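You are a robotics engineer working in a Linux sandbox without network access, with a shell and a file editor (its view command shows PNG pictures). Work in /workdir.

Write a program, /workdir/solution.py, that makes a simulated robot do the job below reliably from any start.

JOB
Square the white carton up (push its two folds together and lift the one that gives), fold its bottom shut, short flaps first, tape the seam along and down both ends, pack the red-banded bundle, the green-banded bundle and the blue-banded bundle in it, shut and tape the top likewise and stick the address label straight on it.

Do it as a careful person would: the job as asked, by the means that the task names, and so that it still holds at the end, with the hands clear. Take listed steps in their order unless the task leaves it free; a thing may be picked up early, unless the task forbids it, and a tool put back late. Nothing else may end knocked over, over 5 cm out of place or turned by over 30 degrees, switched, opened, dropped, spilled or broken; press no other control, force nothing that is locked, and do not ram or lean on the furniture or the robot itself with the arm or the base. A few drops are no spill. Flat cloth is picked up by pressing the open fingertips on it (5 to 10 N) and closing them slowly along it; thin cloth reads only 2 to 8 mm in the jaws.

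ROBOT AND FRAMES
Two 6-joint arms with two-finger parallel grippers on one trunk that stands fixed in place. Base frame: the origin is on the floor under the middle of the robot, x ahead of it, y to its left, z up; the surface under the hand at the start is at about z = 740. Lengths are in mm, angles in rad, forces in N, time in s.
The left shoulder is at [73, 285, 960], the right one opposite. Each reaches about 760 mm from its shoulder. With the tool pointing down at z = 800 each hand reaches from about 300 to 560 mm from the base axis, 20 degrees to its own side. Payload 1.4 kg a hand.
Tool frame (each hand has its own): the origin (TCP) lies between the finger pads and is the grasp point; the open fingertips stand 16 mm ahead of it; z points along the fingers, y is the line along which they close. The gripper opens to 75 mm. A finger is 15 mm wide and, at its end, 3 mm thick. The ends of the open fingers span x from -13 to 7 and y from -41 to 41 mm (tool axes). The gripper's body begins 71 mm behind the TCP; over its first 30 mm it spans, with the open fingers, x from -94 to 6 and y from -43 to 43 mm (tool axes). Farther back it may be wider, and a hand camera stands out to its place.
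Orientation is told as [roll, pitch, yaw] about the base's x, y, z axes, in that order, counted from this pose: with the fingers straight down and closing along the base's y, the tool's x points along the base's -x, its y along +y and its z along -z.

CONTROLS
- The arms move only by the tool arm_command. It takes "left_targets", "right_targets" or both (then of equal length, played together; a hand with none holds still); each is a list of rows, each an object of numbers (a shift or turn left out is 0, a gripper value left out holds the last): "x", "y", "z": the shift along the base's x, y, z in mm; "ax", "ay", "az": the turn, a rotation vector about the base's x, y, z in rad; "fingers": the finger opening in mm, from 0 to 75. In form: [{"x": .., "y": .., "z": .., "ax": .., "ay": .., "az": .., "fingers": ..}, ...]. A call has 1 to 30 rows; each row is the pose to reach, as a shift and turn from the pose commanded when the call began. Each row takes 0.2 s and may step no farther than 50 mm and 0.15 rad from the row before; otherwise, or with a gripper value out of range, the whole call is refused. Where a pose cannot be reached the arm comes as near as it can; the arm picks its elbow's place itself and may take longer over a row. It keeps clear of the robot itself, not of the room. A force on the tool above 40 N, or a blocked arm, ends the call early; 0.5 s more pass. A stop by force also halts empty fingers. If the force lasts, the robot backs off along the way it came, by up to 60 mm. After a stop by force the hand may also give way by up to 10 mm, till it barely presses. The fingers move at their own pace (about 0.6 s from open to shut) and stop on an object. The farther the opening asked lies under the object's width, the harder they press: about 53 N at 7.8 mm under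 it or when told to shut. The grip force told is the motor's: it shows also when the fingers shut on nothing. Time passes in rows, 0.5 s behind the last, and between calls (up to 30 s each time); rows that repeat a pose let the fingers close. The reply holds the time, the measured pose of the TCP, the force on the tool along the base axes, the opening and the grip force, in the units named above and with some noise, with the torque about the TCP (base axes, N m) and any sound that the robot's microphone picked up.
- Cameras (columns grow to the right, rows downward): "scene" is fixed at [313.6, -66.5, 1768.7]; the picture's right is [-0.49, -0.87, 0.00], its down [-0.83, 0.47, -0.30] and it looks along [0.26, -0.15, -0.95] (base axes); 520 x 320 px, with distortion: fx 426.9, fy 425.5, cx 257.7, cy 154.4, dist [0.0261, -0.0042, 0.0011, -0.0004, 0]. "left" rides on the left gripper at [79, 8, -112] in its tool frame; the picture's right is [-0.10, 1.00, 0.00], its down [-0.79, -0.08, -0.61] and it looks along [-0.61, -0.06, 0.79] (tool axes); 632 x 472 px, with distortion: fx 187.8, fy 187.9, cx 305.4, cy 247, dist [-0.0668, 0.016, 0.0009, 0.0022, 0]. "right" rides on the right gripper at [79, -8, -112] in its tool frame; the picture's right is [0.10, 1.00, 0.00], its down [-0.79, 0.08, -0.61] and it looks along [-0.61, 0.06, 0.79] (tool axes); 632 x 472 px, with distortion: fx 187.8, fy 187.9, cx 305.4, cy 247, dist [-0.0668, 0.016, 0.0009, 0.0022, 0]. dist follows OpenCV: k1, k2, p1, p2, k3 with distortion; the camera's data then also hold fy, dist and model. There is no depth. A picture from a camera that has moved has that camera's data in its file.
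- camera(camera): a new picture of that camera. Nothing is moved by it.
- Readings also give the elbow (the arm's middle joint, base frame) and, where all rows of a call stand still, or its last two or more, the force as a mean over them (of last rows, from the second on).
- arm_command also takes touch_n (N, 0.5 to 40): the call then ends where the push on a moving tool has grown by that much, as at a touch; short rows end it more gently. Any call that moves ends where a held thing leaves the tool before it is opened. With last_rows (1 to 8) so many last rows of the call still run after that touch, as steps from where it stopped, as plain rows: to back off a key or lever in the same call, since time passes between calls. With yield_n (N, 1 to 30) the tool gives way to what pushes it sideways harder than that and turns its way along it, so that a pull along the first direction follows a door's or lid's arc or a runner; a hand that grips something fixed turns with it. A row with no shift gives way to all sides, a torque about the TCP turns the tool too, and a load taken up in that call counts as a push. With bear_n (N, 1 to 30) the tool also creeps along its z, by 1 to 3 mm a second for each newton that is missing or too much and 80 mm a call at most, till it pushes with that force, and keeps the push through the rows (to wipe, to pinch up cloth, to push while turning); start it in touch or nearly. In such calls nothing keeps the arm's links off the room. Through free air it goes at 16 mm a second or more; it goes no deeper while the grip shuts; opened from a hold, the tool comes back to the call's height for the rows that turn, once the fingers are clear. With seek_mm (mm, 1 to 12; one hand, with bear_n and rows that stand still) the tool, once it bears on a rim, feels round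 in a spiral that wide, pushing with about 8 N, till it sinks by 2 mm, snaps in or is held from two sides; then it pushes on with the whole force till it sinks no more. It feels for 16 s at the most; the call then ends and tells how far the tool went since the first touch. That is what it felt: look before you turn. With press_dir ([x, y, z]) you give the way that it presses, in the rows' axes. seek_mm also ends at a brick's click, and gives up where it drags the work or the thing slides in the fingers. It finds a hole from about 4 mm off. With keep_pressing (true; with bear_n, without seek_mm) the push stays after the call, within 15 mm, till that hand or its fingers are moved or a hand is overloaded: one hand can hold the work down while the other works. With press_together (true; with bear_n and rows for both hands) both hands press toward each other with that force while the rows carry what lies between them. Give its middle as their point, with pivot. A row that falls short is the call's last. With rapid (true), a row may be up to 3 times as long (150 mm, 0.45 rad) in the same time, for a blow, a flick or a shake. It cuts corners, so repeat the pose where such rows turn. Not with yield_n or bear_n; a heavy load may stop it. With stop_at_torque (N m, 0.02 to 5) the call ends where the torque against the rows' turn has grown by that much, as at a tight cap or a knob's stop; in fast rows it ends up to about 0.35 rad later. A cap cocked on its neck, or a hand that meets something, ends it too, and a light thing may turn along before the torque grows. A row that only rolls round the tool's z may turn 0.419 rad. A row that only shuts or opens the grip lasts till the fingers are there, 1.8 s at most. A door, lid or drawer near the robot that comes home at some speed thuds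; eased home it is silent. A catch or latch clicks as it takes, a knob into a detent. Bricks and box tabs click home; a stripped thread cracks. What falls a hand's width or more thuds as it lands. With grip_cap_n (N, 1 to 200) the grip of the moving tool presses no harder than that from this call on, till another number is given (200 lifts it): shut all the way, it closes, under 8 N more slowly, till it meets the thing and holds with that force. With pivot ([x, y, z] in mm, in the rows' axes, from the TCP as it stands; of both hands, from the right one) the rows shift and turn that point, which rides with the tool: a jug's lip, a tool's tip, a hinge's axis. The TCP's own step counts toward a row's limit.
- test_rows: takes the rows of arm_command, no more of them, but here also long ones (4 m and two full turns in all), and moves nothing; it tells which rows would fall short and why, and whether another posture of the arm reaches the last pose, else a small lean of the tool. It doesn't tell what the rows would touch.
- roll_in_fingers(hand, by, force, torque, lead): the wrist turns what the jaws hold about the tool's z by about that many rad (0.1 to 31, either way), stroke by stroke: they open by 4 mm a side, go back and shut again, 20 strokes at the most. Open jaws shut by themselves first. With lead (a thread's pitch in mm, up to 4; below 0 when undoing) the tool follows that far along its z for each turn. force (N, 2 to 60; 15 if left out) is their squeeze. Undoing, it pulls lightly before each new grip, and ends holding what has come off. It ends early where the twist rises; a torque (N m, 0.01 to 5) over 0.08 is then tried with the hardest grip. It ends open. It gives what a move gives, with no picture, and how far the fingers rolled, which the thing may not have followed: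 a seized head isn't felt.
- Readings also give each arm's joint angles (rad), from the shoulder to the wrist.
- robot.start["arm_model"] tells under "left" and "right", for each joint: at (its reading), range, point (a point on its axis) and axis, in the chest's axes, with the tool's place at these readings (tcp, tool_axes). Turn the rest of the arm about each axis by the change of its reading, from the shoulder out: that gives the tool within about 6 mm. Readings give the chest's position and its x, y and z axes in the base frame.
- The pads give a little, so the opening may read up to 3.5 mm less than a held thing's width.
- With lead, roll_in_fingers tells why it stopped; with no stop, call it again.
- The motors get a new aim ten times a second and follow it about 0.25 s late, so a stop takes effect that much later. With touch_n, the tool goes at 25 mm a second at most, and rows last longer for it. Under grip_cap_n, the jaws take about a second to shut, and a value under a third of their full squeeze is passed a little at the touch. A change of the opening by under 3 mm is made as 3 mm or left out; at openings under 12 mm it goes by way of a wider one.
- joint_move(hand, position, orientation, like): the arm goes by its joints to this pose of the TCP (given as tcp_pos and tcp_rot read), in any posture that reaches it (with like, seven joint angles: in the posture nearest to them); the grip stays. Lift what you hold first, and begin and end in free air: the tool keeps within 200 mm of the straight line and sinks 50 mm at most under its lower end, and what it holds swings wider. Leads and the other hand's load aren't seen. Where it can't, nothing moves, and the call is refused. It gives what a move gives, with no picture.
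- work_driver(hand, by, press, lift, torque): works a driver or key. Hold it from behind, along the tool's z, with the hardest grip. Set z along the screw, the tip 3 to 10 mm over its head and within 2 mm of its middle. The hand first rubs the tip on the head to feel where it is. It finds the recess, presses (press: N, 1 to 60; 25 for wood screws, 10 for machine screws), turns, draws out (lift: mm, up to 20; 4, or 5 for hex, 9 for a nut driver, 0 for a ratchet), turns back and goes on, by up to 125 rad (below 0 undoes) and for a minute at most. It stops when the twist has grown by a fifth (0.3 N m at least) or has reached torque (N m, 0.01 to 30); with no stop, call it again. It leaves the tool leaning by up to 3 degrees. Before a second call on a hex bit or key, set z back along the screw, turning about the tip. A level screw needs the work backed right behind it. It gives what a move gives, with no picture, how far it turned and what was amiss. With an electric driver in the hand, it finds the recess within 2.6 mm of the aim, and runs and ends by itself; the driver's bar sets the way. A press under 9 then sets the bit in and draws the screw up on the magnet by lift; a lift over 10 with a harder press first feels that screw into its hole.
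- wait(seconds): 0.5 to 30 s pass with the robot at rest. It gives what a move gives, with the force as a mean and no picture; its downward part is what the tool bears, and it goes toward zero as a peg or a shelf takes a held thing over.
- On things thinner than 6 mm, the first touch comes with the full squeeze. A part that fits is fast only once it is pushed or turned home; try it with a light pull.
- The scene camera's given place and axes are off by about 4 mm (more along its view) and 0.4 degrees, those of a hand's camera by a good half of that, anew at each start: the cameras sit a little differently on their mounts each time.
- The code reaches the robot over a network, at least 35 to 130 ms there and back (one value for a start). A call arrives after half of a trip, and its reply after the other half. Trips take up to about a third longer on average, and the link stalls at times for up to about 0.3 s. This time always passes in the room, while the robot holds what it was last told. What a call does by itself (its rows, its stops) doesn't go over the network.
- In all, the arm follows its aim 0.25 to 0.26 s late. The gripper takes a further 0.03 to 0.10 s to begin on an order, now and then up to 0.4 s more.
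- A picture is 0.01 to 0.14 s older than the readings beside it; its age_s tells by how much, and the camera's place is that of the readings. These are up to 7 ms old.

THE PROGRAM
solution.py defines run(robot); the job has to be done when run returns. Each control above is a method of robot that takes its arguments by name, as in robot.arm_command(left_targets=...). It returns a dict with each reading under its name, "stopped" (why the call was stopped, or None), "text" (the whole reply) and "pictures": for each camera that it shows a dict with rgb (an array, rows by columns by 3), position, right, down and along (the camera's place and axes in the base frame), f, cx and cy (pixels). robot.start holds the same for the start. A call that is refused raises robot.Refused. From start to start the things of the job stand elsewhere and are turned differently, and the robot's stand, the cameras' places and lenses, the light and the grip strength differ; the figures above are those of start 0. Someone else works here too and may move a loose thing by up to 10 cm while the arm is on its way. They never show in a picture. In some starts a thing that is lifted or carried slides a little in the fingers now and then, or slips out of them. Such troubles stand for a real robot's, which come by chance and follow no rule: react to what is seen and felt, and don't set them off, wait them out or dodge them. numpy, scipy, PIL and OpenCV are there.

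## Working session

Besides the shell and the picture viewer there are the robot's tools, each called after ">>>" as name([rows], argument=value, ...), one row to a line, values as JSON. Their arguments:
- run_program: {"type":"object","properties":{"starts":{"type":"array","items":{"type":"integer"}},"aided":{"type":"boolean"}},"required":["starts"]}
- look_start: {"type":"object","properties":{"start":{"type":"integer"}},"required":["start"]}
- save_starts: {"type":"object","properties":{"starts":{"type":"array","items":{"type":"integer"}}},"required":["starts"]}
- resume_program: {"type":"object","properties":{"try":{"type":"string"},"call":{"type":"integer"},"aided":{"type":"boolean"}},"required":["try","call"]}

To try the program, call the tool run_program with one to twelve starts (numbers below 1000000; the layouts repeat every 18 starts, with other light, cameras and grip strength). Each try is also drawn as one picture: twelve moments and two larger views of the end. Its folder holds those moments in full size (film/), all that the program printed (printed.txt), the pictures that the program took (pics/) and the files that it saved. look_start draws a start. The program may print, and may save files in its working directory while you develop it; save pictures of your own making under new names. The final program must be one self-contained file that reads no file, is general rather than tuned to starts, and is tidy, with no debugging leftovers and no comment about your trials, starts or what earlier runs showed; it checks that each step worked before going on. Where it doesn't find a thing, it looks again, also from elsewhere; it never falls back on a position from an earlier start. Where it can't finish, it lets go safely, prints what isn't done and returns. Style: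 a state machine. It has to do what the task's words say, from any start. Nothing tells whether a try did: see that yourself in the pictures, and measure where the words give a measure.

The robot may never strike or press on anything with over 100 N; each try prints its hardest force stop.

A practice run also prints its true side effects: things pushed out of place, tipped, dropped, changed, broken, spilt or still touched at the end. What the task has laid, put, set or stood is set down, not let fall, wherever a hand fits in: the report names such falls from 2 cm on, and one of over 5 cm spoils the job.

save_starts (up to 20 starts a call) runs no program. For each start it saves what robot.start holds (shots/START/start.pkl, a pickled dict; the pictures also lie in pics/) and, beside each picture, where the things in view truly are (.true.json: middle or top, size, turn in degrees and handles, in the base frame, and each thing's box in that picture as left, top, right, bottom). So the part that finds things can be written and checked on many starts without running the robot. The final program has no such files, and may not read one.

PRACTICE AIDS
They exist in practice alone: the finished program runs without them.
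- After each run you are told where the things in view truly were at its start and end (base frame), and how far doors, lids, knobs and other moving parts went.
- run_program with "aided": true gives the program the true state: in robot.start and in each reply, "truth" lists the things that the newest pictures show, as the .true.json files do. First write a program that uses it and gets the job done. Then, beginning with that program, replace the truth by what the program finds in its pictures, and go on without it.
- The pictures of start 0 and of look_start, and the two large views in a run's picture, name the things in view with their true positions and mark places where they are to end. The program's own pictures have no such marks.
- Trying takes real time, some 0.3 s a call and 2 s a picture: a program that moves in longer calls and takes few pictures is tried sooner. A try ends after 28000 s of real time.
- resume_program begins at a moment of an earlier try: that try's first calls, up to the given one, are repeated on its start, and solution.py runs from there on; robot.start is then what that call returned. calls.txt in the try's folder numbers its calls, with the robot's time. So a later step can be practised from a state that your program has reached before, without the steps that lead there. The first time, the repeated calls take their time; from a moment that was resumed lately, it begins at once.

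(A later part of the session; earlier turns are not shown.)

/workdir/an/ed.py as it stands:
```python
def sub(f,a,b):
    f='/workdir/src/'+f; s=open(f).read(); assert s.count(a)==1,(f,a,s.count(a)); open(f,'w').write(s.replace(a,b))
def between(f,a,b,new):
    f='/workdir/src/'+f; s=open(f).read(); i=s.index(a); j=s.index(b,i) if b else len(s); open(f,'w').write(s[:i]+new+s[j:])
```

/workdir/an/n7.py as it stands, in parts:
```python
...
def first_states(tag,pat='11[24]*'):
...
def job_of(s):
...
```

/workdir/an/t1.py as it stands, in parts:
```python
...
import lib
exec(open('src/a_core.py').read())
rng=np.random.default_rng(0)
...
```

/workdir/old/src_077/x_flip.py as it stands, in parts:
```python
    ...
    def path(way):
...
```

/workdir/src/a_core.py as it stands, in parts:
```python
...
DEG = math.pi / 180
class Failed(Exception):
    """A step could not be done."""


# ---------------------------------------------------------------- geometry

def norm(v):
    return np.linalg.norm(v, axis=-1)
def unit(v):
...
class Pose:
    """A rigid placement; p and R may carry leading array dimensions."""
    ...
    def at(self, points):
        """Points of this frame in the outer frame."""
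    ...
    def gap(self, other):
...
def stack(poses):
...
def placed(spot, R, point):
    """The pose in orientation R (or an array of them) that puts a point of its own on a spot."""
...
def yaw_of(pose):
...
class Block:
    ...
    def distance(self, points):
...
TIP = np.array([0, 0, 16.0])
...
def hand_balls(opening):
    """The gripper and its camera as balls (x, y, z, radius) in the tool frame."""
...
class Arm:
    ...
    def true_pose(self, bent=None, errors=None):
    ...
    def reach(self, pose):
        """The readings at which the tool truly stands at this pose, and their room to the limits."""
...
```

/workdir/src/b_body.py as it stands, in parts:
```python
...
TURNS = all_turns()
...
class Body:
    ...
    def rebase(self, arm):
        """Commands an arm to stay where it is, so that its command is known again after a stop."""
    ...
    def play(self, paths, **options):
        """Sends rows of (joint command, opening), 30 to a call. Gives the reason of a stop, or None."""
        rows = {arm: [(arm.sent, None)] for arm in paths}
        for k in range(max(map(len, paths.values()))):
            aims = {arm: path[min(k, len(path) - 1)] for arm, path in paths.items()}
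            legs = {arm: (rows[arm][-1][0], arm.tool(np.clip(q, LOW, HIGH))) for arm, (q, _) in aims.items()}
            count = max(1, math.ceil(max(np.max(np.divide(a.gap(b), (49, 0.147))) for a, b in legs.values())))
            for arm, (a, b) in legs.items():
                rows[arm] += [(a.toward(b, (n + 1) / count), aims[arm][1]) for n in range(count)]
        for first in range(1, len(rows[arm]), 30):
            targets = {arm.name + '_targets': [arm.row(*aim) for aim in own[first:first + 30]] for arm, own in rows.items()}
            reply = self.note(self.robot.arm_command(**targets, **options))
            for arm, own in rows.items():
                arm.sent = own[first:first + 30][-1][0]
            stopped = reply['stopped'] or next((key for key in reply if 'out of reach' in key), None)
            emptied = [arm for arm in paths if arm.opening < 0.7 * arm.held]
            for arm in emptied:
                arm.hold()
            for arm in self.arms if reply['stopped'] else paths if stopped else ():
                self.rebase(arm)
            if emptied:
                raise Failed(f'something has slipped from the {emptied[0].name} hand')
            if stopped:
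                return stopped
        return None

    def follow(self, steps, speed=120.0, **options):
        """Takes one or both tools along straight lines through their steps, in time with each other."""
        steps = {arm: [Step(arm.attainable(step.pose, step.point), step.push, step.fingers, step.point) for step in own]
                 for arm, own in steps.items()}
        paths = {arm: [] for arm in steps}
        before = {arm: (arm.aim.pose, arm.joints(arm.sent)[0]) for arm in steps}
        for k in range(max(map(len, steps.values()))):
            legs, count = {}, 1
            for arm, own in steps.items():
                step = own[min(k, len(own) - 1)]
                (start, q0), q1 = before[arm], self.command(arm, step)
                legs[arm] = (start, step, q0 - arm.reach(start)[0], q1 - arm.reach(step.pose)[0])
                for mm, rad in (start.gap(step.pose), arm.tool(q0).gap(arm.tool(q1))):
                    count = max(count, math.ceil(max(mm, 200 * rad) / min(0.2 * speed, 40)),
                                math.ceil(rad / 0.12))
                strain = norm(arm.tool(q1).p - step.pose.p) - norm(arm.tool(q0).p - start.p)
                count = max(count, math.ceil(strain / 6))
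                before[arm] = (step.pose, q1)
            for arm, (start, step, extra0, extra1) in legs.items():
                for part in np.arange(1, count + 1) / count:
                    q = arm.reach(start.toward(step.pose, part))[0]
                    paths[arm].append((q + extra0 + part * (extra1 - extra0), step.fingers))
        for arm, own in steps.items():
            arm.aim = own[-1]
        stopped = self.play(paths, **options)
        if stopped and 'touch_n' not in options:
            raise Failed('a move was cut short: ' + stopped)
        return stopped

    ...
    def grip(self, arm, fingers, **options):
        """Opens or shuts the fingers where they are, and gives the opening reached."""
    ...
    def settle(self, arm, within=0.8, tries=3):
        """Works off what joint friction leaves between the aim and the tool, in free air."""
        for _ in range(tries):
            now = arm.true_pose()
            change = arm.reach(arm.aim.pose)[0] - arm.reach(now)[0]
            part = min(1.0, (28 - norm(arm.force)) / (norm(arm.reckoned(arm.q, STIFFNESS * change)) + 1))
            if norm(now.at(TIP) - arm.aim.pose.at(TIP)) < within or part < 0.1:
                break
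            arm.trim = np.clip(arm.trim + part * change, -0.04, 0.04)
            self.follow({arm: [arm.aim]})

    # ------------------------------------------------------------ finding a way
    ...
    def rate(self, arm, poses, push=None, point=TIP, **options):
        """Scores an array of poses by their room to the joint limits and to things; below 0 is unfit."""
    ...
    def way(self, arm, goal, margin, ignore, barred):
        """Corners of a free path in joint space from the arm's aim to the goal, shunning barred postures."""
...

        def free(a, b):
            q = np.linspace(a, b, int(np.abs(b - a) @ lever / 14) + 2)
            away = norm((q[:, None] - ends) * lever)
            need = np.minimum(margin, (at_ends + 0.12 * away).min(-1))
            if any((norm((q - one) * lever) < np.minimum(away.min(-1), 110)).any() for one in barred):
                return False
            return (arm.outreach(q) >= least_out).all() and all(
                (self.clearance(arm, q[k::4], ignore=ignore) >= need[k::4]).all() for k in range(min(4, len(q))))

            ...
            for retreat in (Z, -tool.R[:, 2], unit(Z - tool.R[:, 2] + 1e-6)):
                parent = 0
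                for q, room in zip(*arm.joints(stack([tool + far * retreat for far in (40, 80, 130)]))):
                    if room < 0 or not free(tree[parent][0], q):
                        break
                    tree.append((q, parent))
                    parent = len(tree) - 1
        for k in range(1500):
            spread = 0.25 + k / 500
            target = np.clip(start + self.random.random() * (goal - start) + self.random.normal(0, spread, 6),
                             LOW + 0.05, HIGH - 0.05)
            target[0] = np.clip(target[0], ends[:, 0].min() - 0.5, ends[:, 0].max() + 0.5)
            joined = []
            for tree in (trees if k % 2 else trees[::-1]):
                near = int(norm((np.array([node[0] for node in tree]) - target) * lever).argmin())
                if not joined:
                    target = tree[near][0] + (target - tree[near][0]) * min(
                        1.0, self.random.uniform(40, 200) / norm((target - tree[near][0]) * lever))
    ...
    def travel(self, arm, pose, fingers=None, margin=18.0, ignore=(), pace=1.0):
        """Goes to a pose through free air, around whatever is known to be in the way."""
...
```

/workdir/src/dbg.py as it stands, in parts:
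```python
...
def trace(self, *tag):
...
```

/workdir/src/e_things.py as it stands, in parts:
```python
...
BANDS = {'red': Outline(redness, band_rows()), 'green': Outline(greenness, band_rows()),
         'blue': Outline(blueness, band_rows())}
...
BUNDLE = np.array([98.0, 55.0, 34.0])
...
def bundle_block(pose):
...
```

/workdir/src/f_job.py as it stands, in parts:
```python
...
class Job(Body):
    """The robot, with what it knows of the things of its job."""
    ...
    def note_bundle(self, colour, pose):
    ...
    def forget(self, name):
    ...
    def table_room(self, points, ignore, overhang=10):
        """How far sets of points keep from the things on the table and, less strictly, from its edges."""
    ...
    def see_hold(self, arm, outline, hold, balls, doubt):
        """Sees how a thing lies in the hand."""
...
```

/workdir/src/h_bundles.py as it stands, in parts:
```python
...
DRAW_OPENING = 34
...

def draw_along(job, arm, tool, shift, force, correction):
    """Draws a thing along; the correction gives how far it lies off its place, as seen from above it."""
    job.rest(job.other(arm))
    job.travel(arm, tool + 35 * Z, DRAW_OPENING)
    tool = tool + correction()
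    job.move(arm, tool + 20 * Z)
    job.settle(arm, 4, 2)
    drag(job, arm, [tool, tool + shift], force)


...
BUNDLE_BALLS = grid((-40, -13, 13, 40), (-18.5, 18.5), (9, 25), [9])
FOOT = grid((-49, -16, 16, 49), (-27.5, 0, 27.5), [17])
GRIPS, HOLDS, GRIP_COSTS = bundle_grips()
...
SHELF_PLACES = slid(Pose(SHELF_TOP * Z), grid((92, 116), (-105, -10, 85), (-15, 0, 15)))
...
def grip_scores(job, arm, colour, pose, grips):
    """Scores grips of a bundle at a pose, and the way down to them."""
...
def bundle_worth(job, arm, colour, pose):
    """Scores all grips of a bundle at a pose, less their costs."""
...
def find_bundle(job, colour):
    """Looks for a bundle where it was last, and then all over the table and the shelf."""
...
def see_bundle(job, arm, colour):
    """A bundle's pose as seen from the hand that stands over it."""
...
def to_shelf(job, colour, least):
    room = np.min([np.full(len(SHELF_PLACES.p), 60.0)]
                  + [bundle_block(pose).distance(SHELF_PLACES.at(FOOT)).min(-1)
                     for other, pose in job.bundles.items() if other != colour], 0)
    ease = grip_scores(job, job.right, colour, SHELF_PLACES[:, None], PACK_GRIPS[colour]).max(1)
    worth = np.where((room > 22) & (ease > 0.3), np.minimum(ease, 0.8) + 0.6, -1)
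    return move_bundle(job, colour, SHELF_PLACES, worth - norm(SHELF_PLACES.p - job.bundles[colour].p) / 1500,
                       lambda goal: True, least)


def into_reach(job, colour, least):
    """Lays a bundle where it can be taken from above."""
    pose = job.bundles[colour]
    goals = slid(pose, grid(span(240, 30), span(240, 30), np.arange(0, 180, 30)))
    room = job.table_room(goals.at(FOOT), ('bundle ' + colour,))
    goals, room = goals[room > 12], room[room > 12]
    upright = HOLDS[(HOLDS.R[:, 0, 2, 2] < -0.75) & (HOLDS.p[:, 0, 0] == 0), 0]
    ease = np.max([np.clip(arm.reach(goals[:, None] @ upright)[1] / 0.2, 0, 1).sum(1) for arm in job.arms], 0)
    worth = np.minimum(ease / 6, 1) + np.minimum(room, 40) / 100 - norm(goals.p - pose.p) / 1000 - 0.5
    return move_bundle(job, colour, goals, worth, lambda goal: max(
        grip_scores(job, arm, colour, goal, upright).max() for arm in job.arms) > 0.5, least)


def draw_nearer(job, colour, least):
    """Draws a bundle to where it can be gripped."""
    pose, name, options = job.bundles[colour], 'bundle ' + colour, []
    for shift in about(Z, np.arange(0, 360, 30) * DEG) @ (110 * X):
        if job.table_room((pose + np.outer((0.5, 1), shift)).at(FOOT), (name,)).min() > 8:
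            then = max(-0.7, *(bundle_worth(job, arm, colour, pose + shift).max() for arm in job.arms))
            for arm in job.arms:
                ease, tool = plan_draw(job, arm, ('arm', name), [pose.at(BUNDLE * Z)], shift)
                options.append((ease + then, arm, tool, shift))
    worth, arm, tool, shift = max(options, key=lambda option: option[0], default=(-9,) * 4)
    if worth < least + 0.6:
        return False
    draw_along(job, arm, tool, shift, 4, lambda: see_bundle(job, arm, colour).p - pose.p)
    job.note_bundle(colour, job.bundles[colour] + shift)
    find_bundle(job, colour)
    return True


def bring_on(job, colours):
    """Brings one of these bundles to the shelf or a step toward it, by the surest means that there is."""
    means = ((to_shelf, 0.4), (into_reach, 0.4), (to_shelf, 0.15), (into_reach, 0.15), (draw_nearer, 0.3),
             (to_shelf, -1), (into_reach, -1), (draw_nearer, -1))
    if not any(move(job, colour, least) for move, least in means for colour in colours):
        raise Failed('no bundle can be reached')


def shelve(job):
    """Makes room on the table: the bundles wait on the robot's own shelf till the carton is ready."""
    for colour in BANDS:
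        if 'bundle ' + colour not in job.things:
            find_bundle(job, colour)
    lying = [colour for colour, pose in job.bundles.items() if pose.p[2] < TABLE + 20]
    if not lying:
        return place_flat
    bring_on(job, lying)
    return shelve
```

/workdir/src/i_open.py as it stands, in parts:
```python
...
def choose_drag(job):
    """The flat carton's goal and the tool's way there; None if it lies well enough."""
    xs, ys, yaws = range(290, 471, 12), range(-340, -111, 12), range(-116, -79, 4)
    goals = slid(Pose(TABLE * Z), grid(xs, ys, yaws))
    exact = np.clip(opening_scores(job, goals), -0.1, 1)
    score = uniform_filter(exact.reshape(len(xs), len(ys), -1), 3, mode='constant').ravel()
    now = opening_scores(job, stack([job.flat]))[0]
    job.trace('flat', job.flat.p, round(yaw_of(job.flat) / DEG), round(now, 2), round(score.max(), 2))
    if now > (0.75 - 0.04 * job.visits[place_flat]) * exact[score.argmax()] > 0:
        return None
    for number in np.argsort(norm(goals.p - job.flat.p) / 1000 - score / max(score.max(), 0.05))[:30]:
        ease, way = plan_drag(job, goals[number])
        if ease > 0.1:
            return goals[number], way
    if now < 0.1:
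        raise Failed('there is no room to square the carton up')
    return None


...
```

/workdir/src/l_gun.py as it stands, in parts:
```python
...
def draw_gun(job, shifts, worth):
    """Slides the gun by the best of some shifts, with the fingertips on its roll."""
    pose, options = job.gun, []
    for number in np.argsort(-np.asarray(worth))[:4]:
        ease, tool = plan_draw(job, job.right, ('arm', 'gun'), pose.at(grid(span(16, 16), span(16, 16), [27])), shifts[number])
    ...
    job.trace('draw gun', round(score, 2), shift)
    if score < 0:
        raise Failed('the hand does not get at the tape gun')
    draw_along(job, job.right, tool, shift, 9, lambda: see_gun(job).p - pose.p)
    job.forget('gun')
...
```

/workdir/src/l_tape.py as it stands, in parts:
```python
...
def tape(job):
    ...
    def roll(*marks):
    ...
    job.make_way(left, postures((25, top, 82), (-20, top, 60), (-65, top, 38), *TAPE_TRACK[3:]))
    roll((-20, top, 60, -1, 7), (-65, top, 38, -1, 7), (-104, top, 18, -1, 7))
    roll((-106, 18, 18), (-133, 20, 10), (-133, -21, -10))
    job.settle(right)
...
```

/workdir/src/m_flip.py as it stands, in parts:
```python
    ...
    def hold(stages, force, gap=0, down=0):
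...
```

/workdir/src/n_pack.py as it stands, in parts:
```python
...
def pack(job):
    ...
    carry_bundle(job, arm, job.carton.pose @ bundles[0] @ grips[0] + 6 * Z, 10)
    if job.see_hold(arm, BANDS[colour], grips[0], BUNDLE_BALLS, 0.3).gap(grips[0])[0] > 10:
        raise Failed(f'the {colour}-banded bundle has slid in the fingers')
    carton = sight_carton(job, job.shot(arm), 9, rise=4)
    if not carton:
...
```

```bash
cd /workdir && cat an/n9.py an/n10.py an/n8.py | head -80; cat src/dbg.py | head -170; cat mk.sh go.sh p.sh f.sh
```

```text
exec(open('/workdir/an/lib.py').read()); exec(real())
job,S=stored('114_start113',range(55,69)); j=Job(Rb(1)); thaw(j,pickle.loads([x for x in records(rundir('114_start113')+'/state.pkl') if x[1]=='shelve'][0][2]))
best=sorted(S,key=lambda s:norm(s.pixels(s.camera().local(j.gun.at([[-40,0,0]])))[0]-[305,330]))[:3]
sheet([upright(s,j.gun.at([-40,0,0]),220,2.0) for s in best],3,1.0)
exec(open('/workdir/an/n7.py').read())
job=state('114_start116',98); job.forget('bundle')
for c in BANDS:
    print(c)
    for yaw in (-30,-15,0,15,30):
      out=[]
      for x in (80,98,116):
        P=slid(Pose(SHELF_TOP*Z),grid([x],(-105,-57,-10,38,85),[yaw]))
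        e=grip_scores(job,job.right,c,P[:,None],PACK_GRIPS[c]).max(1); out+=[f'{max(v,0):.1f}' for v in e]+['|']
      print(f'{yaw:4d}',*out)
exec(open('/workdir/an/n7.py').read())
for n,(r,s) in first_states('shelve').items():
    job=job_of(s); job.forget('bundle'); job.forget('carton'); G=job.gun; W=grip_worth(job,G,WORKING_GRIPS); O=grip_worth(job,G,OTHER_GRIPS)
    print(n,r,np.round(G.p[:2]),round(yaw_of(G)/DEG),'work %.2f other %.2f'%(W.max(),O.max()),OTHER_GRIPS[O.argmax()])


import pickle, time, os, base64, zlib
np.set_printoptions(precision=2, suppress=True, linewidth=200)
TRUTH, BASE, STATE, DRY = {}, 0, None, 'DRY' in os.environ
def keep(name, what):
    with open(name, 'ab') as f: pickle.dump(what, f)
_note = Body.note
def note(self, reply):
    self.reply = reply; self.calls = getattr(self, 'calls', BASE - 1) + 1
    keep('log.pkl', {k: v for k, v in reply.items() if k not in ('pictures', 'arm_model')})
    for t in reply.get('truth') or []: TRUTH[t['name']] = t
    if reply.get('stopped'): print("STOP", self.calls, reply['stopped'][:150])
    for k in reply:
        if 'out of reach' in k: print("SHORT", self.calls, k[:5], reply[k])
    for l in reply.get('text', '').split('\n'):
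        if 'leant' in l: print("LEAN", self.calls, l[4:9], l.split(',')[-1], l[10:18])
    if reply.get('heard', 'rip').replace('rip', '').strip(', '): print("HEARD", self.calls, reply['heard'])
    _note(self, reply)
    for a in self.arms if getattr(self, 'things', None) and self.left.q is not None and self.right.q is not None else ():
        c, r = a.balls(a.q, a.opening)
        for n in ('wall', 'leaflet', 'feeder head'):
            d = (self.things[n].distance(c) - r).min() if n in self.things else 99
            if d < 2 and NEAR.get((a.name, n)) != round(d): print('NEAR', self.calls, a.name, n, round(d)); NEAR[a.name, n] = round(d)
    return reply
NEAR = {}
Body.note = note
def plain(o, top=False):
    if isinstance(o, Arm) and not top: return ('@arm', o.name)
    if isinstance(o, (Body, np.random.Generator, Shot)) and not top: return ('@body',)
    if callable(o): return ('@f', o.__name__)
    if type(o).__name__ in globals() and hasattr(o, '__dict__') and isinstance(globals()[type(o).__name__], type):
        return ('@', type(o).__name__, {k: plain(v) for k, v in o.__dict__.items() if k not in ('robot', 'reply', 'random', 'calls')})
    if isinstance(o, dict): return ('@d', [(plain(k), plain(v)) for k, v in o.items()])
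    if isinstance(o, list): return [plain(v) for v in o]
    if isinstance(o, tuple): return ('@t', [plain(v) for v in o])
    return o
def unplain(o, b):
    if isinstance(o, list): return [unplain(v, b) for v in o]
    if not isinstance(o, tuple): return o
    if o[0] == '@arm': return getattr(b, o[1])
    if o[0] == '@body': return None
    if o[0] == '@f': return globals()[o[1]]
    if o[0] == '@t': return tuple(unplain(v, b) for v in o[1])
    if o[0] == '@d': return {unplain(k, b): unplain(v, b) for k, v in o[1]}
    c = globals()[o[1]]; x = c.__new__(c); x.__dict__.update({k: unplain(v, b) for k, v in o[2].items()}); return x
def frozen(b): return dict(arms=[plain(a, True) for a in b.arms], job=plain(b, True), truth=dict(TRUTH))
def thaw(b, s):
    for a, d in zip(b.arms, s['arms']): a.__dict__.update(unplain(d, b).__dict__)
    b.__dict__.update(unplain(s['job'], b).__dict__); TRUTH.update({**s['truth'], **TRUTH})
def dump(b, tag=None): keep('state.pkl', (b.calls, tag, pickle.dumps(frozen(b))))
def restore(b):
    thaw(b, pickle.loads(zlib.decompress(base64.b64decode(STATE))))
    if DRY: b.robot.P = {a.name: (a.sent.p, a.sent.R) for a in b.arms}
_shot = Job.shot
def shot_(self, arm):
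    s = _shot(self, arm); s.call = self.calls; s.truth = {t['name']: t for t in self.reply.get('truth') or []}
    pic = {k: v for k, v in self.reply['pictures'][arm.name].items() if k != 'rgb'}
    keep('shots.pkl', (self.calls, arm.name, pic, frozen(self), s.truth)); return s
Job.shot = shot_
def true_flat(T=None):
    T = T or TRUTH; lw, bw = T['white carton left wall'], T['white carton back wall']
    x = unit((np.array(bw['pivot']) - lw['pivot']) * [1, 1, 0]); c = np.array(bw['pivot']) - 185.3 * x
    return flat_pose(c[0], c[1], math.atan2(x[1], x[0]))
def true_pose_of(name, T=None):
    t = (T or TRUTH)[name]; return flat_pose(*t['centre'][:2], t['yaw'] * DEG)
def off(A, B, turn_=360):
    return '(%.0f %.0f %.1f)' % (*(A.p - B.p)[:2], ((yaw_of(A) - yaw_of(B)) / DEG + turn_ / 2) % turn_ - turn_ / 2)
def why(b, arm, pose, **kw):
    q, room = arm.reach(pose); out = {'room': round(float(room), 2)}
    names = list(b.things) + ['arm']
    for n in names:
        c = float(b.clearance(arm, q, ignore=tuple(m for m in names if m != n), touching=True, **kw))
        base = float(b.clearance(arm, q, ignore=tuple(names), touching=True, **kw))
        if c < base - 1e-6 and c < 20: out[n] = round(c)
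    out['base'] = round(base); print('why', arm.name, out, np.round(q, 2))
def true_box(T):
    """The carton as the truth has it, upright, or None"""
    K = Carton(Pose()); A, B = [], []
    th = [t['now'] if 'back' not in n else 180 - t['now'] for U in (T, TRUTH) for n, t in U.items() if 'wall' in n and 'now' in t]
    if not th: return None
    K.skew = (90 - th[0]) * DEG
    for side in SIDES:
        ts = {'front': 'back', 'back': 'front'}.get(side, side); t = T.get(f'white carton {ts} wall')
        if t: A.append(K.wall(side).at([0, 0, 1.5])); B.append(t['centre'])
        for end, e in ((1, 'top'), (-1, 'bottom')):
            n = f'white carton {ts} {e} flap'; t = T.get(n) or TRUTH.get(n)
            if t: K.angles[side, end] = t['now'] * DEG
            if n in T: A.append(K.flap(side, end).at([0, 38.5, 1.5])); B.append(t['centre'])
    if len(A) < 3: return None
    A, B = np.array(A), np.array(B); R = Rotation.align_vectors(B - B.mean(0), A - A.mean(0))[0].as_matrix()
    K.pose = Pose(B.mean(0) - R @ A.mean(0), R); fit_ = np.abs(K.pose.at(A) - B).max()
    if abs(R[2, 2]) > 0.7: K = K.righted()
    K.fit = fit_; K.n = len(A); return K
def box_text(K):
    if K is None: return 'no box'
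    P = K.pose; fl = ' '.join(f"{s[0].upper()}{a / DEG:.0f}" for (s, e), a in K.angles.items() if e > 0) + ''.join(f" {s[0]}{a / DEG:.0f}" for (s, e), a in K.angles.items() if e < 0 and 3 < abs(a / DEG) < 86)
    return f"{np.round(P.p)} yaw {yaw_of(P) / DEG:.0f} {'' if P.R[2, 2] > 0.9995 else np.round(P.R[2], 2)} th {90 - K.skew / DEG:.0f} {fl}" + (f" fit {K.fit:.0f}" if getattr(K, 'fit', 0) > 4 else '')
def kdiff(K, T):
    if T is None: return '?'
    d = K.pose.p - T.pose.p
    return f"({d[0]:.0f} {d[1]:.0f} {d[2]:.0f} y{wrap(yaw_of(K.pose) - yaw_of(T.pose)) / DEG:.1f} s{(K.skew - T.skew) / DEG:.0f} " + ' '.join(f'{(K.angles[s, 1] - T.angles[s, 1]) / DEG:.0f}' for s in SIDES) + ')'
def now(b): return {t['name']: t for t in b.reply.get('truth') or []}
def show_box(b, tag=''): print(f"[{b.calls}] {tag} {box_text(true_box(now(b)))}")
def brief(b, arm, F=None, point=TIP):
    F = F or Pose(); p = arm.true_pose()
    print(f"   {arm.name[0]} {np.round(F.local(p.at(point)))} off{np.round((p.at(point) - arm.aim.pose.at(point)) @ F.R)} F{np.round(-arm.force @ F.R)}")
UNTIL = ()
def enter(job, state):
    dump(job, state.__name__); print(f'[{job.calls}] ->', state.__name__, f"t={job.reply.get('t', 0):.0f} real={time.time() - T0:.0f}")
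    if state.__name__ in UNTIL: raise Halt()
    try: return state(job)
    except Exception as e:
        import traceback; print('  FAIL', job.calls, type(e).__name__, e, 'at:', ' < '.join(f'{t.name}:{t.lineno}' for t in traceback.extract_tb(__import__('sys').exc_info()[2])[1:5]))
        FAILS.append(state)
        if len(FAILS) > MOST_FAILS: raise Halt()
        raise
class Halt(BaseException): pass
FAILS, MOST_FAILS = [], 0
T0 = time.time()
def resumed(robot):
    job = Job(robot)
    if STATE: restore(job)
    for a in job.arms: a.__dict__.setdefault('held', 0.0)
    job.__dict__.setdefault('packed', []); job.visits = Counter()
    if getattr(job, 'gun_hold', None): job.right.grasp, job.taken = job.gun_hold, 'gun'
    if 'label feeder' in job.things: job.forget('label'); job.note_label(job.label)
    return job
def traced(name, text):
    f = globals()[name]
    def g(*a, **k):
        r = f(*a, **k); print('  ', name, text(r, *a, **k)); return r
    g.__name__ = name; globals()[name] = g
def bundle_off(c, P): return 'None' if not P else off(P, true_pose_of(c + '-banded bundle'), 180) if c + '-banded bundle' in TRUTH else '?'
if DRY:
    def locate_bundle(shots, colour, pose, reach, **k): return pose
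    def locate(shots, outline, pose, *a, **k): return pose, 1.0
    def locate_carton(shot, carton, *a, **k): return carton, 1.0
    def locate_held(shot, outline, hold, doubt, arm=None): return hold + 0
    def locate_label(shots, pose, reach): return pose
    def fit_carton(shot, carton, *a, **k): return carton, 1.0
def trace(self, *tag):
    K = true_box(now(self)); R = (K or Carton(Pose())).pose.R
    print(f"   [{self.calls}]", *tag, '|', box_text(K), '|', *[a.name[0] + ','.join(f'{v:.0f}' for v in lag(a) @ R) for a in self.arms], *label_text(now(self), K))
def label_text(T, K):
    t = T.get('address label')
    if not t or not K or norm((np.array(t['centre']) - K.pose.p)[:2]) > 110: return []
    return ['| label', np.round(K.lid.local(t['centre'])), round((t['yaw'] - yaw_of(K.pose) / DEG) % 180 - 90), t.get('tilt')]
Job.trace = trace
def run(robot):
    job = resumed(robot)
    try: main(job)
    except Halt: pass
    finally: dump(job, 'end'); print('end', job.calls); print(' ' * 2500)
if DRY:
    _tp = Arm.true_pose
    Arm.true_pose = lambda self, bent=None, errors=None: self.aim.pose if bent is None and self.aim else _tp(self, bent, errors)
#!/bin/bash
python3 /workdir/mk.py "$@"
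#!/bin/bash
# go.sh eN.py RUN CALL : build and dry-run
cd /workdir; ./mk.sh $1 $2 $3 && timeout 550 python3 dry.py $2 $3 2>&1 | cut -c1-180 | grep -v '^ *$' | tail -${4:-12}
#!/bin/bash
# p.sh RUN [lines] [width]: the tails of what the tries of a run printed
for d in $(ls -d /workdir/runs/$1* | sort -V); do echo "== $(basename $d)"; grep -v '^ *$' $d/printed.txt | sed "s,  *, ,g" | cut -c1-${3:-230} | tail -${2:-6}; done
#!/bin/bash
# f.sh RUN [width]: the failures and stops of each try of a run
for d in $(ls -d /workdir/runs/$1* | sort -V); do echo "== $(basename $d) $(grep -o 'real=[0-9]*' $d/printed.txt | tail -1)"; grep -E "FAIL|STOP|SHORT|LEAN|NEAR|HEARD|Not done|straight|packed," $d/printed.txt | sed "s,  *, ,g; s/ FAIL / /; s/Failed //; s/ at: / @/" | cut -c1-${2:-130} | head -${3:-8}; done
```

```bash
cd /workdir && cat > /tmp/e.py <<'EOF'
import sys; sys.path.insert(0,'/workdir/an')
from ed import *
between('h_bundles.py','def draw_nearer','def shelve','''def draw_nearer(job, colour, least):
    """Hooks the shut fingers behind a bundle, and draws it to where it can be gripped."""
    pose, name, balls, options = job.bundles[colour], 'bundle ' + colour, hand_balls(0), []
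    for out, far in product((X, -X, Y, -Y), (60, 110)):
        hooks = placed(out * (BUNDLE / 2 + 12) + (BUNDLE - 6) * Z, TURNS[TURNS[:, 2, 2] < -0.4], TIP)
        hooks = pose @ hooks[(bundle_block(Pose()).distance(hooks.at(balls[:, :3])) > balls[:, 3]).all(-1)]
        shift = -far * pose.R @ out
        room = job.table_room((pose + np.outer((0, 0.5, 1), shift)).at(FOOT), (name,))
        if room.min() > min(8, room[0] - 3):
            then = max(-0.7, *(bundle_worth(job, arm, colour, pose + shift).max() for arm in job.arms))
            for arm in job.arms:
                ease = np.min([job.rate(arm, hooks + by, opening=0, touching=True, ignore=('arm', name))
                               for by in (35 * Z, -8 * Z, shift - 8 * Z, shift + 45 * Z)], 0)
                worth = np.where(ease > 0.15, np.minimum(ease, 0.9) + 0.2 * hooks.R[:, 2, 2] ** 2, -9)
                options.append((worth.max() + then, arm, hooks[worth.argmax()] + -8 * Z, 1.1 * shift))
    worth, arm, tool, shift = max(options, key=lambda option: option[0], default=(-9,) * 4)
    job.trace('hook', round(worth, 2), tool.R[:, 2], shift) if worth > -9 else 0
    if worth < least + 0.6:
        return False
    draw_along(job, arm, tool, 0, shift, 3, lambda: see_bundle(job, arm, colour).p - pose.p)
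    job.note_bundle(colour, job.bundles[colour] + shift)
    find_bundle(job, colour)
    return True


def bring_on(job, colours):
    """Brings one of these bundles to the shelf or a step toward it, by the surest means that has not worn out."""
    means = ((to_shelf, 0.4), (into_reach, 0.4), (to_shelf, 0.15), (into_reach, 0.15), (draw_nearer, 0.3),
             (to_shelf, -1), (into_reach, -1), (draw_nearer, -1))
    for (move, least), colour in sorted(product(means, colours), key=lambda way: job.visits[way[0][0], way[1]] // 2):
        job.visits[move, colour] += 1
        if move(job, colour, least):
            return
        job.visits[move, colour] -= 1
    raise Failed('no bundle can be reached')


''')
sub('h_bundles.py','def draw_along(job, arm, tool, shift, force, correction):','def draw_along(job, arm, tool, opening, shift, force, correction):')
sub('h_bundles.py','job.travel(arm, tool + 35 * Z, DRAW_OPENING)','job.travel(arm, tool + 40 * Z, opening)')
sub('h_bundles.py','job.move(arm, tool + 20 * Z)\n    job.settle(arm, 4, 2)\n    drag','job.move(arm, tool + 25 * Z)\n    job.settle(arm, 4, 2)\n    drag')
sub('l_gun.py','draw_along(job, job.right, tool, shift, 9,','draw_along(job, job.right, tool, DRAW_OPENING, shift, 12,')
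# shelf slots
sub('h_bundles.py','''    worth = np.where((room > 22) & (ease > 0.3), np.minimum(ease, 0.8) + 0.6, -1)
''','''    kept = (SHELF_PLACES.p[:, 1] < -100) & (colour != 'blue')       # the blue one's grip is at ease only there
    worth = np.where(room > 22, np.clip(ease, 0, 0.8) + 0.6 * (ease > 0.3) + 0.9 * ~kept + 0.1, -1)
''')
sub('h_bundles.py','''    goals, room = goals[room > 12], room[room > 12]
''','''    free = (room > 12) & (np.maximum(*np.divide(pose.gap(goals), [[50], [0.9]])) > 1)
    goals, room = goals[free], room[free]
''')
# way
sub('b_body.py','''        def free(a, b):
            q = np.linspace(a, b, int(np.abs(b - a) @ lever / 14) + 2)
            away = norm((q[:, None] - ends) * lever)
            need = np.minimum(margin, (at_ends + 0.12 * away).min(-1))''','''        def free(a, b):
            q = np.linspace(a, b, int(np.abs(b - a) @ lever / 14) + 2)
            away = norm((q[:, None] - ends) * lever)
            need = np.minimum(margin, (at_ends + 0.12 * away).min(-1))''')
sub('b_body.py','''            spread = 0.25 + k / 500
''','''            spread, margin = 0.25 + k / 500, max(margin * 0.9985, 3)
''')
sub('i_open.py','range(-340, -111, 12)','range(-340, -87, 12)')
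sub('n_pack.py','''    if job.see_hold(arm, BANDS[colour], grips[0], BUNDLE_BALLS, 0.3).gap(grips[0])[0] > 10:
        raise Failed(f'the {colour}-banded bundle has slid in the fingers')
''','''    slide = job.see_hold(arm, BANDS[colour], grips[0], BUNDLE_BALLS, 0.3).p - grips[0].p
    sight = unit(grips[0].at(arm.mount.p) - BUNDLE * Z)     # along this line the picture tells little
    slide -= sight * (sight @ slide)
    arm.hold(grips[0] + slide, BUNDLE_BALLS, 0.8)
    if norm(slide) > 8:
        raise Failed(f'the {colour}-banded bundle has slid in the fingers')
''')
sub('l_tape.py','''    roll((-20, top, 60, -1, 7), (-65, top, 38, -1, 7), (-104, top, 18, -1, 7))
''','''    ahead = roll((-20, top, 60, -1, 7), (-55, top, 43, -1, 7), (-82, top, 29, -1, 7))[0]
    roll((-101 - ahead, top, 18, -1, 7))
''')
EOF
python3 /tmp/e.py; sed -n 44,52p src/b_body.py; cat an/m12.py; sed -n 1,200p src/k_shut.py
```

```text
        self.pose, self.push, self.fingers, self.point = pose, push, fingers, point


def lag(arm):
    """How far the working point of a tool stands off its aim."""
    return arm.true_pose().at(arm.aim.point) - arm.aim.pose.at(arm.aim.point)


class Body:
exec(open('/workdir/an/c4.py').read())
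def pick_bundle(job,arm,colour,grip,hold):
    q,room=arm.reach(job.bundles[colour]@grip); sc=grip_scores(job,arm,colour,job.bundles[colour],stack([grip]))[0]
    k=np.argwhere(norm(GRIPS.p-grip.p)+norm((GRIPS.R-grip.R).reshape(*GRIPS.p.shape[:2],9))<1e-6)[0]
    out.append(f"{colour[0]}{arm.name[0].upper()} s{sc:.1f} c{GRIP_COSTS[k[0],k[1]]:.2f} p{math.degrees(math.acos(-grip.R[2,2])):.0f}")
def lay_bundle(job,arm,colour,hold,goal): job.note_bundle(colour,goal); out.append(f"->{goal.p[0]:.0f},{goal.p[1]:.0f};")
def drag(job,arm,corners,force): out.append(f"DRAG {arm.name[0]} p{math.degrees(math.acos(-corners[0].R[2,2])):.0f} {np.round(corners[0].p)} {np.round(corners[1].p-corners[0].p)[:2]} room {arm.reach(corners[0])[1]:.2f};")
def see_bundle(job,arm,colour): return job.bundles[colour]
def find_bundle(job,colour): pass
Job.rest=Job.travel=Job.move=Job.settle=lambda *a,**k: None
for n in map(int,sys.argv[1:]):
    job=setup3(n); job.note_flat(true_flat()); out=[]; t=time.time()
    for c in BANDS: job.note_bundle(c,true_pose_of(c+'-banded bundle'))
    try:
        for it in range(8):
            if shelve(job) is not shelve: break
    except Failed as e: out.append(str(e))
    print(n,*out,f't{time.time()-t:.0f}',flush=True)


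# ---------------------------------------------------------------- folding the flaps shut

HEEL_TIP, HEEL_WAY = np.array([-12.0, 0, 15]), unit([81.0, 0, 80])      # the ridge behind the shut fingers
SPRUNG = 47 * DEG                                                       # where a flap rests that has been shut
SHUT = {(side, TOP): math.pi / 2 for side in SIDES}
LID_GUESSES = [SHUT | {(side, TOP): SPRUNG for side in sides} for sides in ((), ('front',), ('back',), SIDES)]
PADDLE = np.array([-40, 65.0, -58])                                     # on the broad back of an open finger
SHORT_STROKE = [(12, 17, 35, 7.5), (25, 15, 35, 8), (40, 12, 35, 7.5), (55, 8, 35, 7), (70, 2, 30, 6.5),
                (85, -6, 25, 6.5), (96, -14, 20, 7), (104, -21, 18, 7),
                (104, -21, 18, 7)]                                      # the flap's angle, the heel's slope and overlap, the force
LONG_STROKE = [(12, 12, 9.5), (25, 10, 10.5), (37, 8, 11), (50, 6, 11.5), (60, 4, 10.5), (72, 2, 9.5), (83, 0, 9),
               (90, 0, 10)]                                             # the flap's angle, the paddle's roll, the force


def heel_step(spot, way, slope, back, push, yaw=0, roll=0):
    """The heel on a spot, some way back from the fingertips, which point along a way and rise by a slope."""
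    ahead = about(Z, yaw * DEG) @ way * math.cos(slope * DEG) + Z * math.sin(slope * DEG)
    R = axes(ahead, x=Z) @ about(Z, roll * DEG) @ axes(HEEL_WAY, x=X).T
    point = HEEL_TIP - back * HEEL_WAY - Y * np.sign(R[2, 1]) * (3 + 0.22 * back) * min(1, abs(roll) / 15)
    return Step(placed(spot, R, point), push, 0, point)


def short_stroke(carton, side, yaw=0, roll=0, shift=0):
    """The heel bears on the free edge of a short flap, and slides it in and down from where it stands."""
    way, now = -carton.wall(side).R[:, 2], carton.angles[side, TOP] / DEG
    stages = [stage for stage in SHORT_STROKE if stage[0] > now + 8]
    stages = [(now, stages[0][1], 35, force) for force in (3, 6.5)] + stages
    return [heel_step(carton.flap(side, TOP, angle * DEG).at([shift, FLAP, BOARD]) - 8 * Z * (angle < 90), way, slope,
                      back, force * (0.15 * way * (angle < 80) - Z), yaw, roll) for angle, slope, back, force in stages]


def long_step(carton, side, angle, roll, force):
    """The left paddle bears on the left end of a long flap's free edge."""
    along, inward = carton.pose.R[:, 0], -carton.wall(side).R[:, 2]
    R = axes(along - 0.14 * Z, y=-Z) @ about(Z, -SIDES[side][1] * roll * DEG)
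    spot = carton.flap(side, TOP, angle * DEG).at([0, FLAP, BOARD]) - 90 * along
    return Step(placed(spot, R, PADDLE), force * (0.12 * inward - Z), 75, PADDLE)


def long_stroke(carton, side):
    """The paddle slides a long flap in and down from where it stands."""
    now = carton.angles[side, TOP] / DEG
    stages = [stage for stage in LONG_STROKE if stage[0] > min(now, 70) + 6]
    return [long_step(carton, side, *stage) for stage in [(now, stages[0][1], force) for force in (3, 7)] + stages]


def bridge_step(carton, height, force, back=0, aside=0):
    """The right heel across the free edges of both short flaps."""
    return heel_step(carton.lid.at([back - 3, 25 + aside, height]), -carton.pose.R[:, 0], 0, 59, -force * Z, 0, -8)


def latch_step(carton, height, force):
    """The right fingertips on the folded front flap."""
    return heel_step(carton.lid.at([65, -32, height]), -carton.pose.R[:, 0], -14, 0, -force * Z, 0, -8)


def bear(job, arm, steps, settled=3):
    """Goes through steps that press down, harder where the tool lags behind and less hard where it runs ahead."""
    extra = 0.0
    for number, step in enumerate(steps):
        for _ in range(3):
            job.follow({arm: [Step(step.pose, step.push - extra * Z, step.fingers, step.point)]}, 60)
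            if number > 2 and number % 2: job.trace(number, round(extra, 1))
            behind = lag(arm)[2] * (number >= settled)
            extra = np.clip(extra + 0.12 * behind, -1, 3.5)
            if behind < 9:
                break


def fold_short(job):
    """Breaks the creases of the short flaps, so that they stay half folded."""
    carton = job.carton
    side = next((side for side in SHORT if carton.angles[side, TOP] < 49 * DEG), None)
    if not side or carton.closing:
        return fold_long
    arm, options = job.left if side == 'left' else job.right, grid(span(30, 10), span(45, 15), span(25, 25))
    poses = stack([stack([step.pose for step in short_stroke(carton, side, *one)[1::2]]) for one in options])
    score = np.minimum(job.rate(arm, poses, opening=0, ignore=('arm', 'carton')),
                       hand_room(carton, poses, 0, ('carton ' + side,)) / 15).min(1)
    chosen = options[(score - np.abs(options) @ [1 / 200, 1 / 300, 1 / 300]).argmax()]
    job.rest(job.other(arm))
    carton = hover(job, arm, lambda seen: short_stroke(seen, side, *chosen)[0].pose + 28 * Z, 0)
    steps = short_stroke(carton, side, *chosen)
    bear(job, arm, steps)
    job.follow({arm: [Step(steps[-4].pose), Step(steps[-5].pose + 55 * Z)]}, 80)
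    job.note_carton(job.carton.folded({(side, TOP): 55 * DEG}))
    job.rest(job.left)
    find_carton(job, {side: (-6, 80)})
    return fold_short if side == 'left' else line_up


def fold_down(job, side, upto=90):
    """Brings the left hand over a long flap and folds it. Gives the steps beyond an angle, which are left out."""
    eye = job.right if side == 'front' else job.left
    steps = long_stroke(hover(job, job.left, lambda seen: long_stroke(seen, side)[0].pose + 25 * Z, 75, eye), side)
    later = sum(stage[0] > upto for stage in LONG_STROKE)
    bear(job, job.left, steps[:len(steps) - later])
    return steps[len(steps) - later:]


def holds_lid(job):
    """Whether the left hand still bears on the shut flaps."""
    return job.left.aim.push is not None and abs(lag(job.left)[2]) < 12


def fold_long(job):
    """Holds the short flaps down and folds the long ones over them; the left hand stays to keep all shut."""
    left, right = job.arms
    if not job.carton.closing:
        carton = hover(job, right, lambda seen: bridge_step(seen, 85, 0).pose, 0)
        bear(job, right, [bridge_step(carton, *mark) for mark in ((45, 1), (30, 4, -7), (15, 7, -13), (0, 11, -15))])
        if lag(right)[2] > 10:
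            raise Failed('the short flaps do not go down')
        job.note_carton(job.carton.folded({(side, TOP): 95 * DEG for side in SHORT}))
        steps = fold_down(job, 'front', 50)
        job.follow({right: [bridge_step(carton, *mark) for mark in ((8, 0, -10), (45, 0, 25, 8), (100, 0, 80, 10))]}, 80)
        bear(job, left, steps, 0)
    else:
        fold_down(job, 'front')
    job.note_carton(job.carton.folded({(side, TOP): math.pi / 2 for side in (*SHORT, 'front')}))
    carton = hover(job, right, lambda seen: latch_step(seen, 30, 0).pose, 0)
    bear(job, right, [latch_step(carton, 4, force) for force in (3, 11)])
    job.follow({left: [Step(left.true_pose()), Step(left.true_pose() + 100 * Z)]}, 100)
    fold_down(job, 'back')
    job.move(left, left.aim.pose, push=-12 * Z, point=PADDLE)
    job.follow({right: [latch_step(carton, height, 0) for height in (4, 50)]}, 80)
    job.note_carton(job.carton.folded(SHUT))
    carton = find_carton(job, guesses=LID_GUESSES)
    job.trace('shut')
    if not holds_lid(job) or min(carton.angles[side, TOP] for side in LONG) < 80 * DEG:
        raise Failed('the long flaps are not held shut')
    return swing


def review_flaps(job):
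    """Sees how the flaps stand after they had to be let go."""
    eased = {(side, TOP): min(job.carton.angles[side, TOP], 55 * DEG) for side in SIDES}
    guesses = [eased, eased | {('front', TOP): SPRUNG}, LID_GUESSES[-1], SHUT]
    find_carton(job, {} if job.carton.closing else dict.fromkeys(SHORT, (-6, 80)), guesses)
    return line_up
```

```bash
cd /workdir && cat > /tmp/e.py <<'EOF'
import sys; sys.path.insert(0,'/workdir/an')
from ed import *
sub('a_core.py','''    """A step could not be done."""
''','''    """A step could not be done."""


class Stopped(Failed):
    """The robot has ended a move early."""
''')
sub('b_body.py','''            for arm in self.arms if reply['stopped'] else paths if stopped else ():
                self.rebase(arm)
''','''            pressing = {arm: [arm.aim] for arm in self.arms if arm not in paths and arm.aim.push is not None}
            for arm in self.arms if reply['stopped'] else paths if stopped else ():
                self.rebase(arm)
            if reply['stopped'] and pressing:       # a stop ends the other hand's push too
                self.follow(pressing, 60)
''')
sub('b_body.py',"raise Failed('a move was cut short: ' + stopped)","raise Stopped('a move was cut short: ' + stopped)")
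sub('b_body.py','''        for _ in range(tries):
            now = arm.true_pose()
            change = arm.reach(arm.aim.pose)[0] - arm.reach(now)[0]
''','''        aim = arm.aim
        for _ in range(tries):
            now = arm.true_pose()
            change = arm.reach(aim.pose)[0] - arm.reach(now)[0]
''')
sub('b_body.py','''            if norm(now.at(TIP) - arm.aim.pose.at(TIP)) < within or part < 0.1:
                break
            arm.trim = np.clip(arm.trim + part * change, -0.04, 0.04)
            self.follow({arm: [arm.aim]})
''','''            if norm(now.at(TIP) - aim.pose.at(TIP)) < within or part < 0.1:
                break
            arm.trim = np.clip(arm.trim + part * change, -0.04, 0.04)
            try:
                self.follow({arm: [aim]})
            except Stopped:
                self.follow({arm: [aim]}, 60)
                break
''')
EOF
python3 /tmp/e.py; ./mk.sh e4.py; cat > an/o1.py <<'EOF'
exec(open('/workdir/an/n7.py').read())
def pick_bundle(job,arm,colour,grip,hold):
    q,room=arm.reach(job.bundles[colour]@grip); sc=grip_scores(job,arm,colour,job.bundles[colour],stack([grip]))[0]
    k=np.argwhere(norm(GRIPS.p-grip.p)+norm((GRIPS.R-grip.R).reshape(*GRIPS.p.shape[:2],9))<1e-6)[0]
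    out.append(f"{colour[0]}{arm.name[0].upper()} s{sc:.1f} c{GRIP_COSTS[k[0],k[1]]:.2f} p{math.degrees(math.acos(-grip.R[2,2])):.0f}")
def lay_bundle(job,arm,colour,hold,goal): job.note_bundle(colour,goal); out.append(f"->{goal.p[0]:.0f},{goal.p[1]:.0f};")
def drag(job,arm,corners,force):
    c,r=arm.balls(arm.reach(corners[0])[0],0)
    out.append(f"HOOK {arm.name[0]} p{math.degrees(math.acos(-corners[0].R[2,2])):.0f} {np.round(corners[0].p)} {np.round(corners[1].p-corners[0].p)[:2]} room {arm.reach(corners[0])[1]:.2f} wall {(job.things['wall'].distance(c)-r).min():.0f};")
def see_bundle(job,arm,colour): return job.bundles[colour]
def find_bundle(job,colour): pass
Job.rest=Job.travel=Job.move=Job.settle=Job.trace=lambda *a,**k: None
for n,(r,s) in first_states('shelve').items():
    if sys.argv[1:] and str(n) not in sys.argv[1:]: continue
    job=job_of(s); out=[]; t=time.time()
    try:
        for it in range(10):
            if shelve(job) is not shelve: break
    except Failed as e: out.append(str(e))
    print(n,*out,f't{time.time()-t:.0f}',flush=True)
EOF
python3 an/o1.py
```

```text
0 gR s1.0 c0.00 p0 ->116,-10; bR s1.0 c0.29 p20 ->116,-105; rR s0.8 c0.36 p51 ->116,85; t1
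1 rL s0.8 c0.26 p51 ->116,-105; gL s1.0 c0.02 p10 ->116,-10; bR s1.0 c0.05 p30 ->116,85; t1
2 rL s0.8 c0.19 p31 ->116,-10; gR s0.9 c0.00 p0 ->116,85; bR s0.8 c0.02 p10 ->116,-105; t1
3 rL s0.8 c0.13 p20 ->116,85; gL s1.0 c0.00 p0 ->116,-10; bR s1.0 c0.03 p20 ->116,-105; t2
4 rR s1.0 c0.05 p30 ->116,-10; gR s1.0 c0.00 p0 ->116,85; bR s0.9 c0.02 p10 ->116,-105; t1
5 rL s0.9 c0.03 p20 ->116,85; gL s1.0 c0.00 p0 ->116,-10; bL s1.0 c0.07 p40 ->92,-105; t1
7 rL s0.9 c0.05 p30 ->116,85; gL s1.0 c0.00 p0 ->116,-10; bL s0.7 c0.12 p50 ->92,-105; t1
8 rL s1.0 c0.03 p20 ->116,85; gR s1.0 c0.00 p0 ->116,-10; bR s1.0 c0.00 p0 ->116,-105; t2
9 rL s1.0 c0.00 p0 ->116,-10; bR s1.0 c0.05 p30 ->116,-105; gR s0.4 c0.75 p53 ->116,85; t2
10 rL s0.8 c0.36 p51 ->92,-10; gR s1.0 c0.00 p0 ->116,85; bR s0.8 c0.07 p40 ->116,-105; t1
11 gL s1.0 c0.00 p0 ->116,85; bL s1.0 c0.02 p10 ->116,-10; rL s0.8 c0.26 p51 ->92,-105; t2
12 gL s1.0 c0.05 p30 ->116,-10; bR s1.0 c0.02 p10 ->116,-105; HOOK r p35 [640.  10. 773.] [ 11. -65.] room 0.22 wall 52; HOOK r p49 [ 667. -169.  770.] [-11.  65.] room 0.44 wall 148; rR s1.0 c0.73 p44 ->92,85; t4
13 rL s0.8 c0.05 p30 ->116,85; gR s1.0 c0.00 p0 ->116,-10; bR s1.0 c0.00 p0 ->116,-105; t2
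14 gL s1.0 c0.00 p0 ->116,-10; bL s0.9 c0.02 p10 ->116,-105; HOOK r p38 [599.  80. 773.] [-73. -97.] room 0.29 wall -9; rR s1.0 c0.00 p0 ->116,85; t5
15 rL s1.0 c0.02 p10 ->116,-10; gL s1.0 c0.00 p0 ->116,85; bR s0.8 c0.05 p30 ->116,-105; t2
16 rL s0.9 c0.07 p40 ->116,85; gL s1.0 c0.00 p0 ->116,-10; bR s1.0 c0.00 p0 ->116,-105; t1
17 rR s1.0 c0.17 p40 ->92,-10; gR s1.0 c0.03 p20 ->116,85; bR s1.0 c0.05 p30 ->116,-105; t1
```

```bash
cd /workdir && cat > an/o2.py <<'EOF'
exec(open('/workdir/an/n7.py').read())
S=first_states('shelve')
for n,colour in ((9,'green'),(12,'red'),(14,'red')):
    job=job_of(S[n][1])
    for c in BANDS:
        if c!=colour: job.forget('bundle '+c)
    pose, name, balls, options = job.bundles[colour], 'bundle ' + colour, hand_balls(0), []
    print(n,np.round(pose.p),round(yaw_of(pose)/DEG),'now',[round(bundle_worth(job, arm, colour, pose).max(),2) for arm in job.arms])
    for out, far in product((X, -X, Y, -Y), (60, 110)):
        hooks = placed(out * (BUNDLE / 2 + 12) + (BUNDLE - 6) * Z, TURNS[TURNS[:, 2, 2] < -0.4], TIP)
        hooks = pose @ hooks[(bundle_block(Pose()).distance(hooks.at(balls[:, :3])) > balls[:, 3]).all(-1)]
        shift = -far * pose.R @ out
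        room = job.table_room((pose + np.outer((0, 0.5, 1), shift)).at(FOOT), (name,))
        then = max(-0.7, *(bundle_worth(job, arm, colour, pose + shift).max() for arm in job.arms))
        o=[]
        for arm in job.arms:
            ease = np.min([job.rate(arm, hooks + by, opening=0, touching=True, ignore=('arm', name)) for by in (35 * Z, -8 * Z, shift - 8 * Z, shift + 45 * Z)], 0)
            o.append(f"{arm.name[0]} {ease.max():.2f} p{math.degrees(math.acos(-hooks.R[ease.argmax(),2,2])):.0f}")
        print('  ',np.round(shift[:2]),np.round(room),'then %.2f'%then,*o)
EOF
python3 an/o2.py
```

```text
9 [685.  17. 740.] 70 now [np.float64(-9.0), np.float64(-0.37)]
   [-20. -57.] [24. 16.  3.] then -0.06 l 0.68 p56 r -5.40 p50
   [ -37. -104.] [24.  5. -1.] then 0.45 l 0.60 p56 r -5.40 p50
   [20. 57.] [ 24.  -2. -29.] then -0.70 l 1.00 p56 r 1.00 p59
   [ 37. 104.] [ 24. -25. -74.] then -0.70 l 0.51 p50 r 1.00 p64
   [ 57. -20.] [ 24.   2. -17.] then -0.70 l 1.00 p64 r 1.00 p59
   [104. -37.] [ 24. -17. -25.] then -0.70 l -0.31 p66 r -0.14 p59
   [-57.  20.] [24. 38. 51.] then 0.54 l -7.63 p42 r -2.40 p53
   [-104.   37.] [24. 49. 73.] then 0.63 l -7.63 p42 r -2.40 p53
12 [658. -45. 740.] -80 now [np.float64(0.05), np.float64(0.07)]
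   [-10.  59.] [38. 21.  4.] then 0.05 l -3.75 p64 r 1.00 p62
   [-18. 108.] [ 38.   7. -24.] then -0.05 l -3.75 p64 r 1.00 p62
   [ 10. -59.] [38. 51. 25.] then -0.02 l 1.00 p58 r 1.00 p58
   [  18. -108.] [ 38.  29. -17.] then -0.15 l 0.62 p64 r 1.00 p58
   [-59. -10.] [38. 63. 88.] then 0.54 l -2.88 p38 r -3.71 p35
   [-108.  -18.] [38. 84. 62.] then 0.66 l -2.88 p38 r -3.71 p35
   [59. 10.] [ 38.  14. -11.] then -0.70 l 1.00 p64 r 1.00 p64
   [108.  18.] [ 38.  -7. -52.] then -0.70 l -0.31 p64 r 0.71 p53
14 [584.  53. 740.] -37 now [np.float64(0.06), np.float64(0.06)]
   [-48.  36.] [-1.  3.  7.] then 0.33 l -0.59 p55 r 0.11 p38
   [-88.  66.] [-1.  7. 15.] then 0.51 l -0.59 p55 r 0.11 p38
   [ 48. -36.] [ -1.  -6. -10.] then -0.45 l 1.00 p60 r 1.00 p55
   [ 88. -66.] [ -1.  -9. -17.] then -0.70 l 1.00 p51 r 1.00 p51
   [-36. -48.] [-1. 28. 25.] then 0.75 l 0.51 p45 r 0.62 p38
   [-66. -88.] [-1. 26. 18.] then 0.80 l 0.42 p45 r 0.62 p38
   [36. 48.] [ -1. -31. -61.] then -0.70 l 0.90 p60 r 1.00 p38
   [66. 88.] [  -1.  -56. -110.] then -0.70 l -0.12 p45 r -0.46 p49
```

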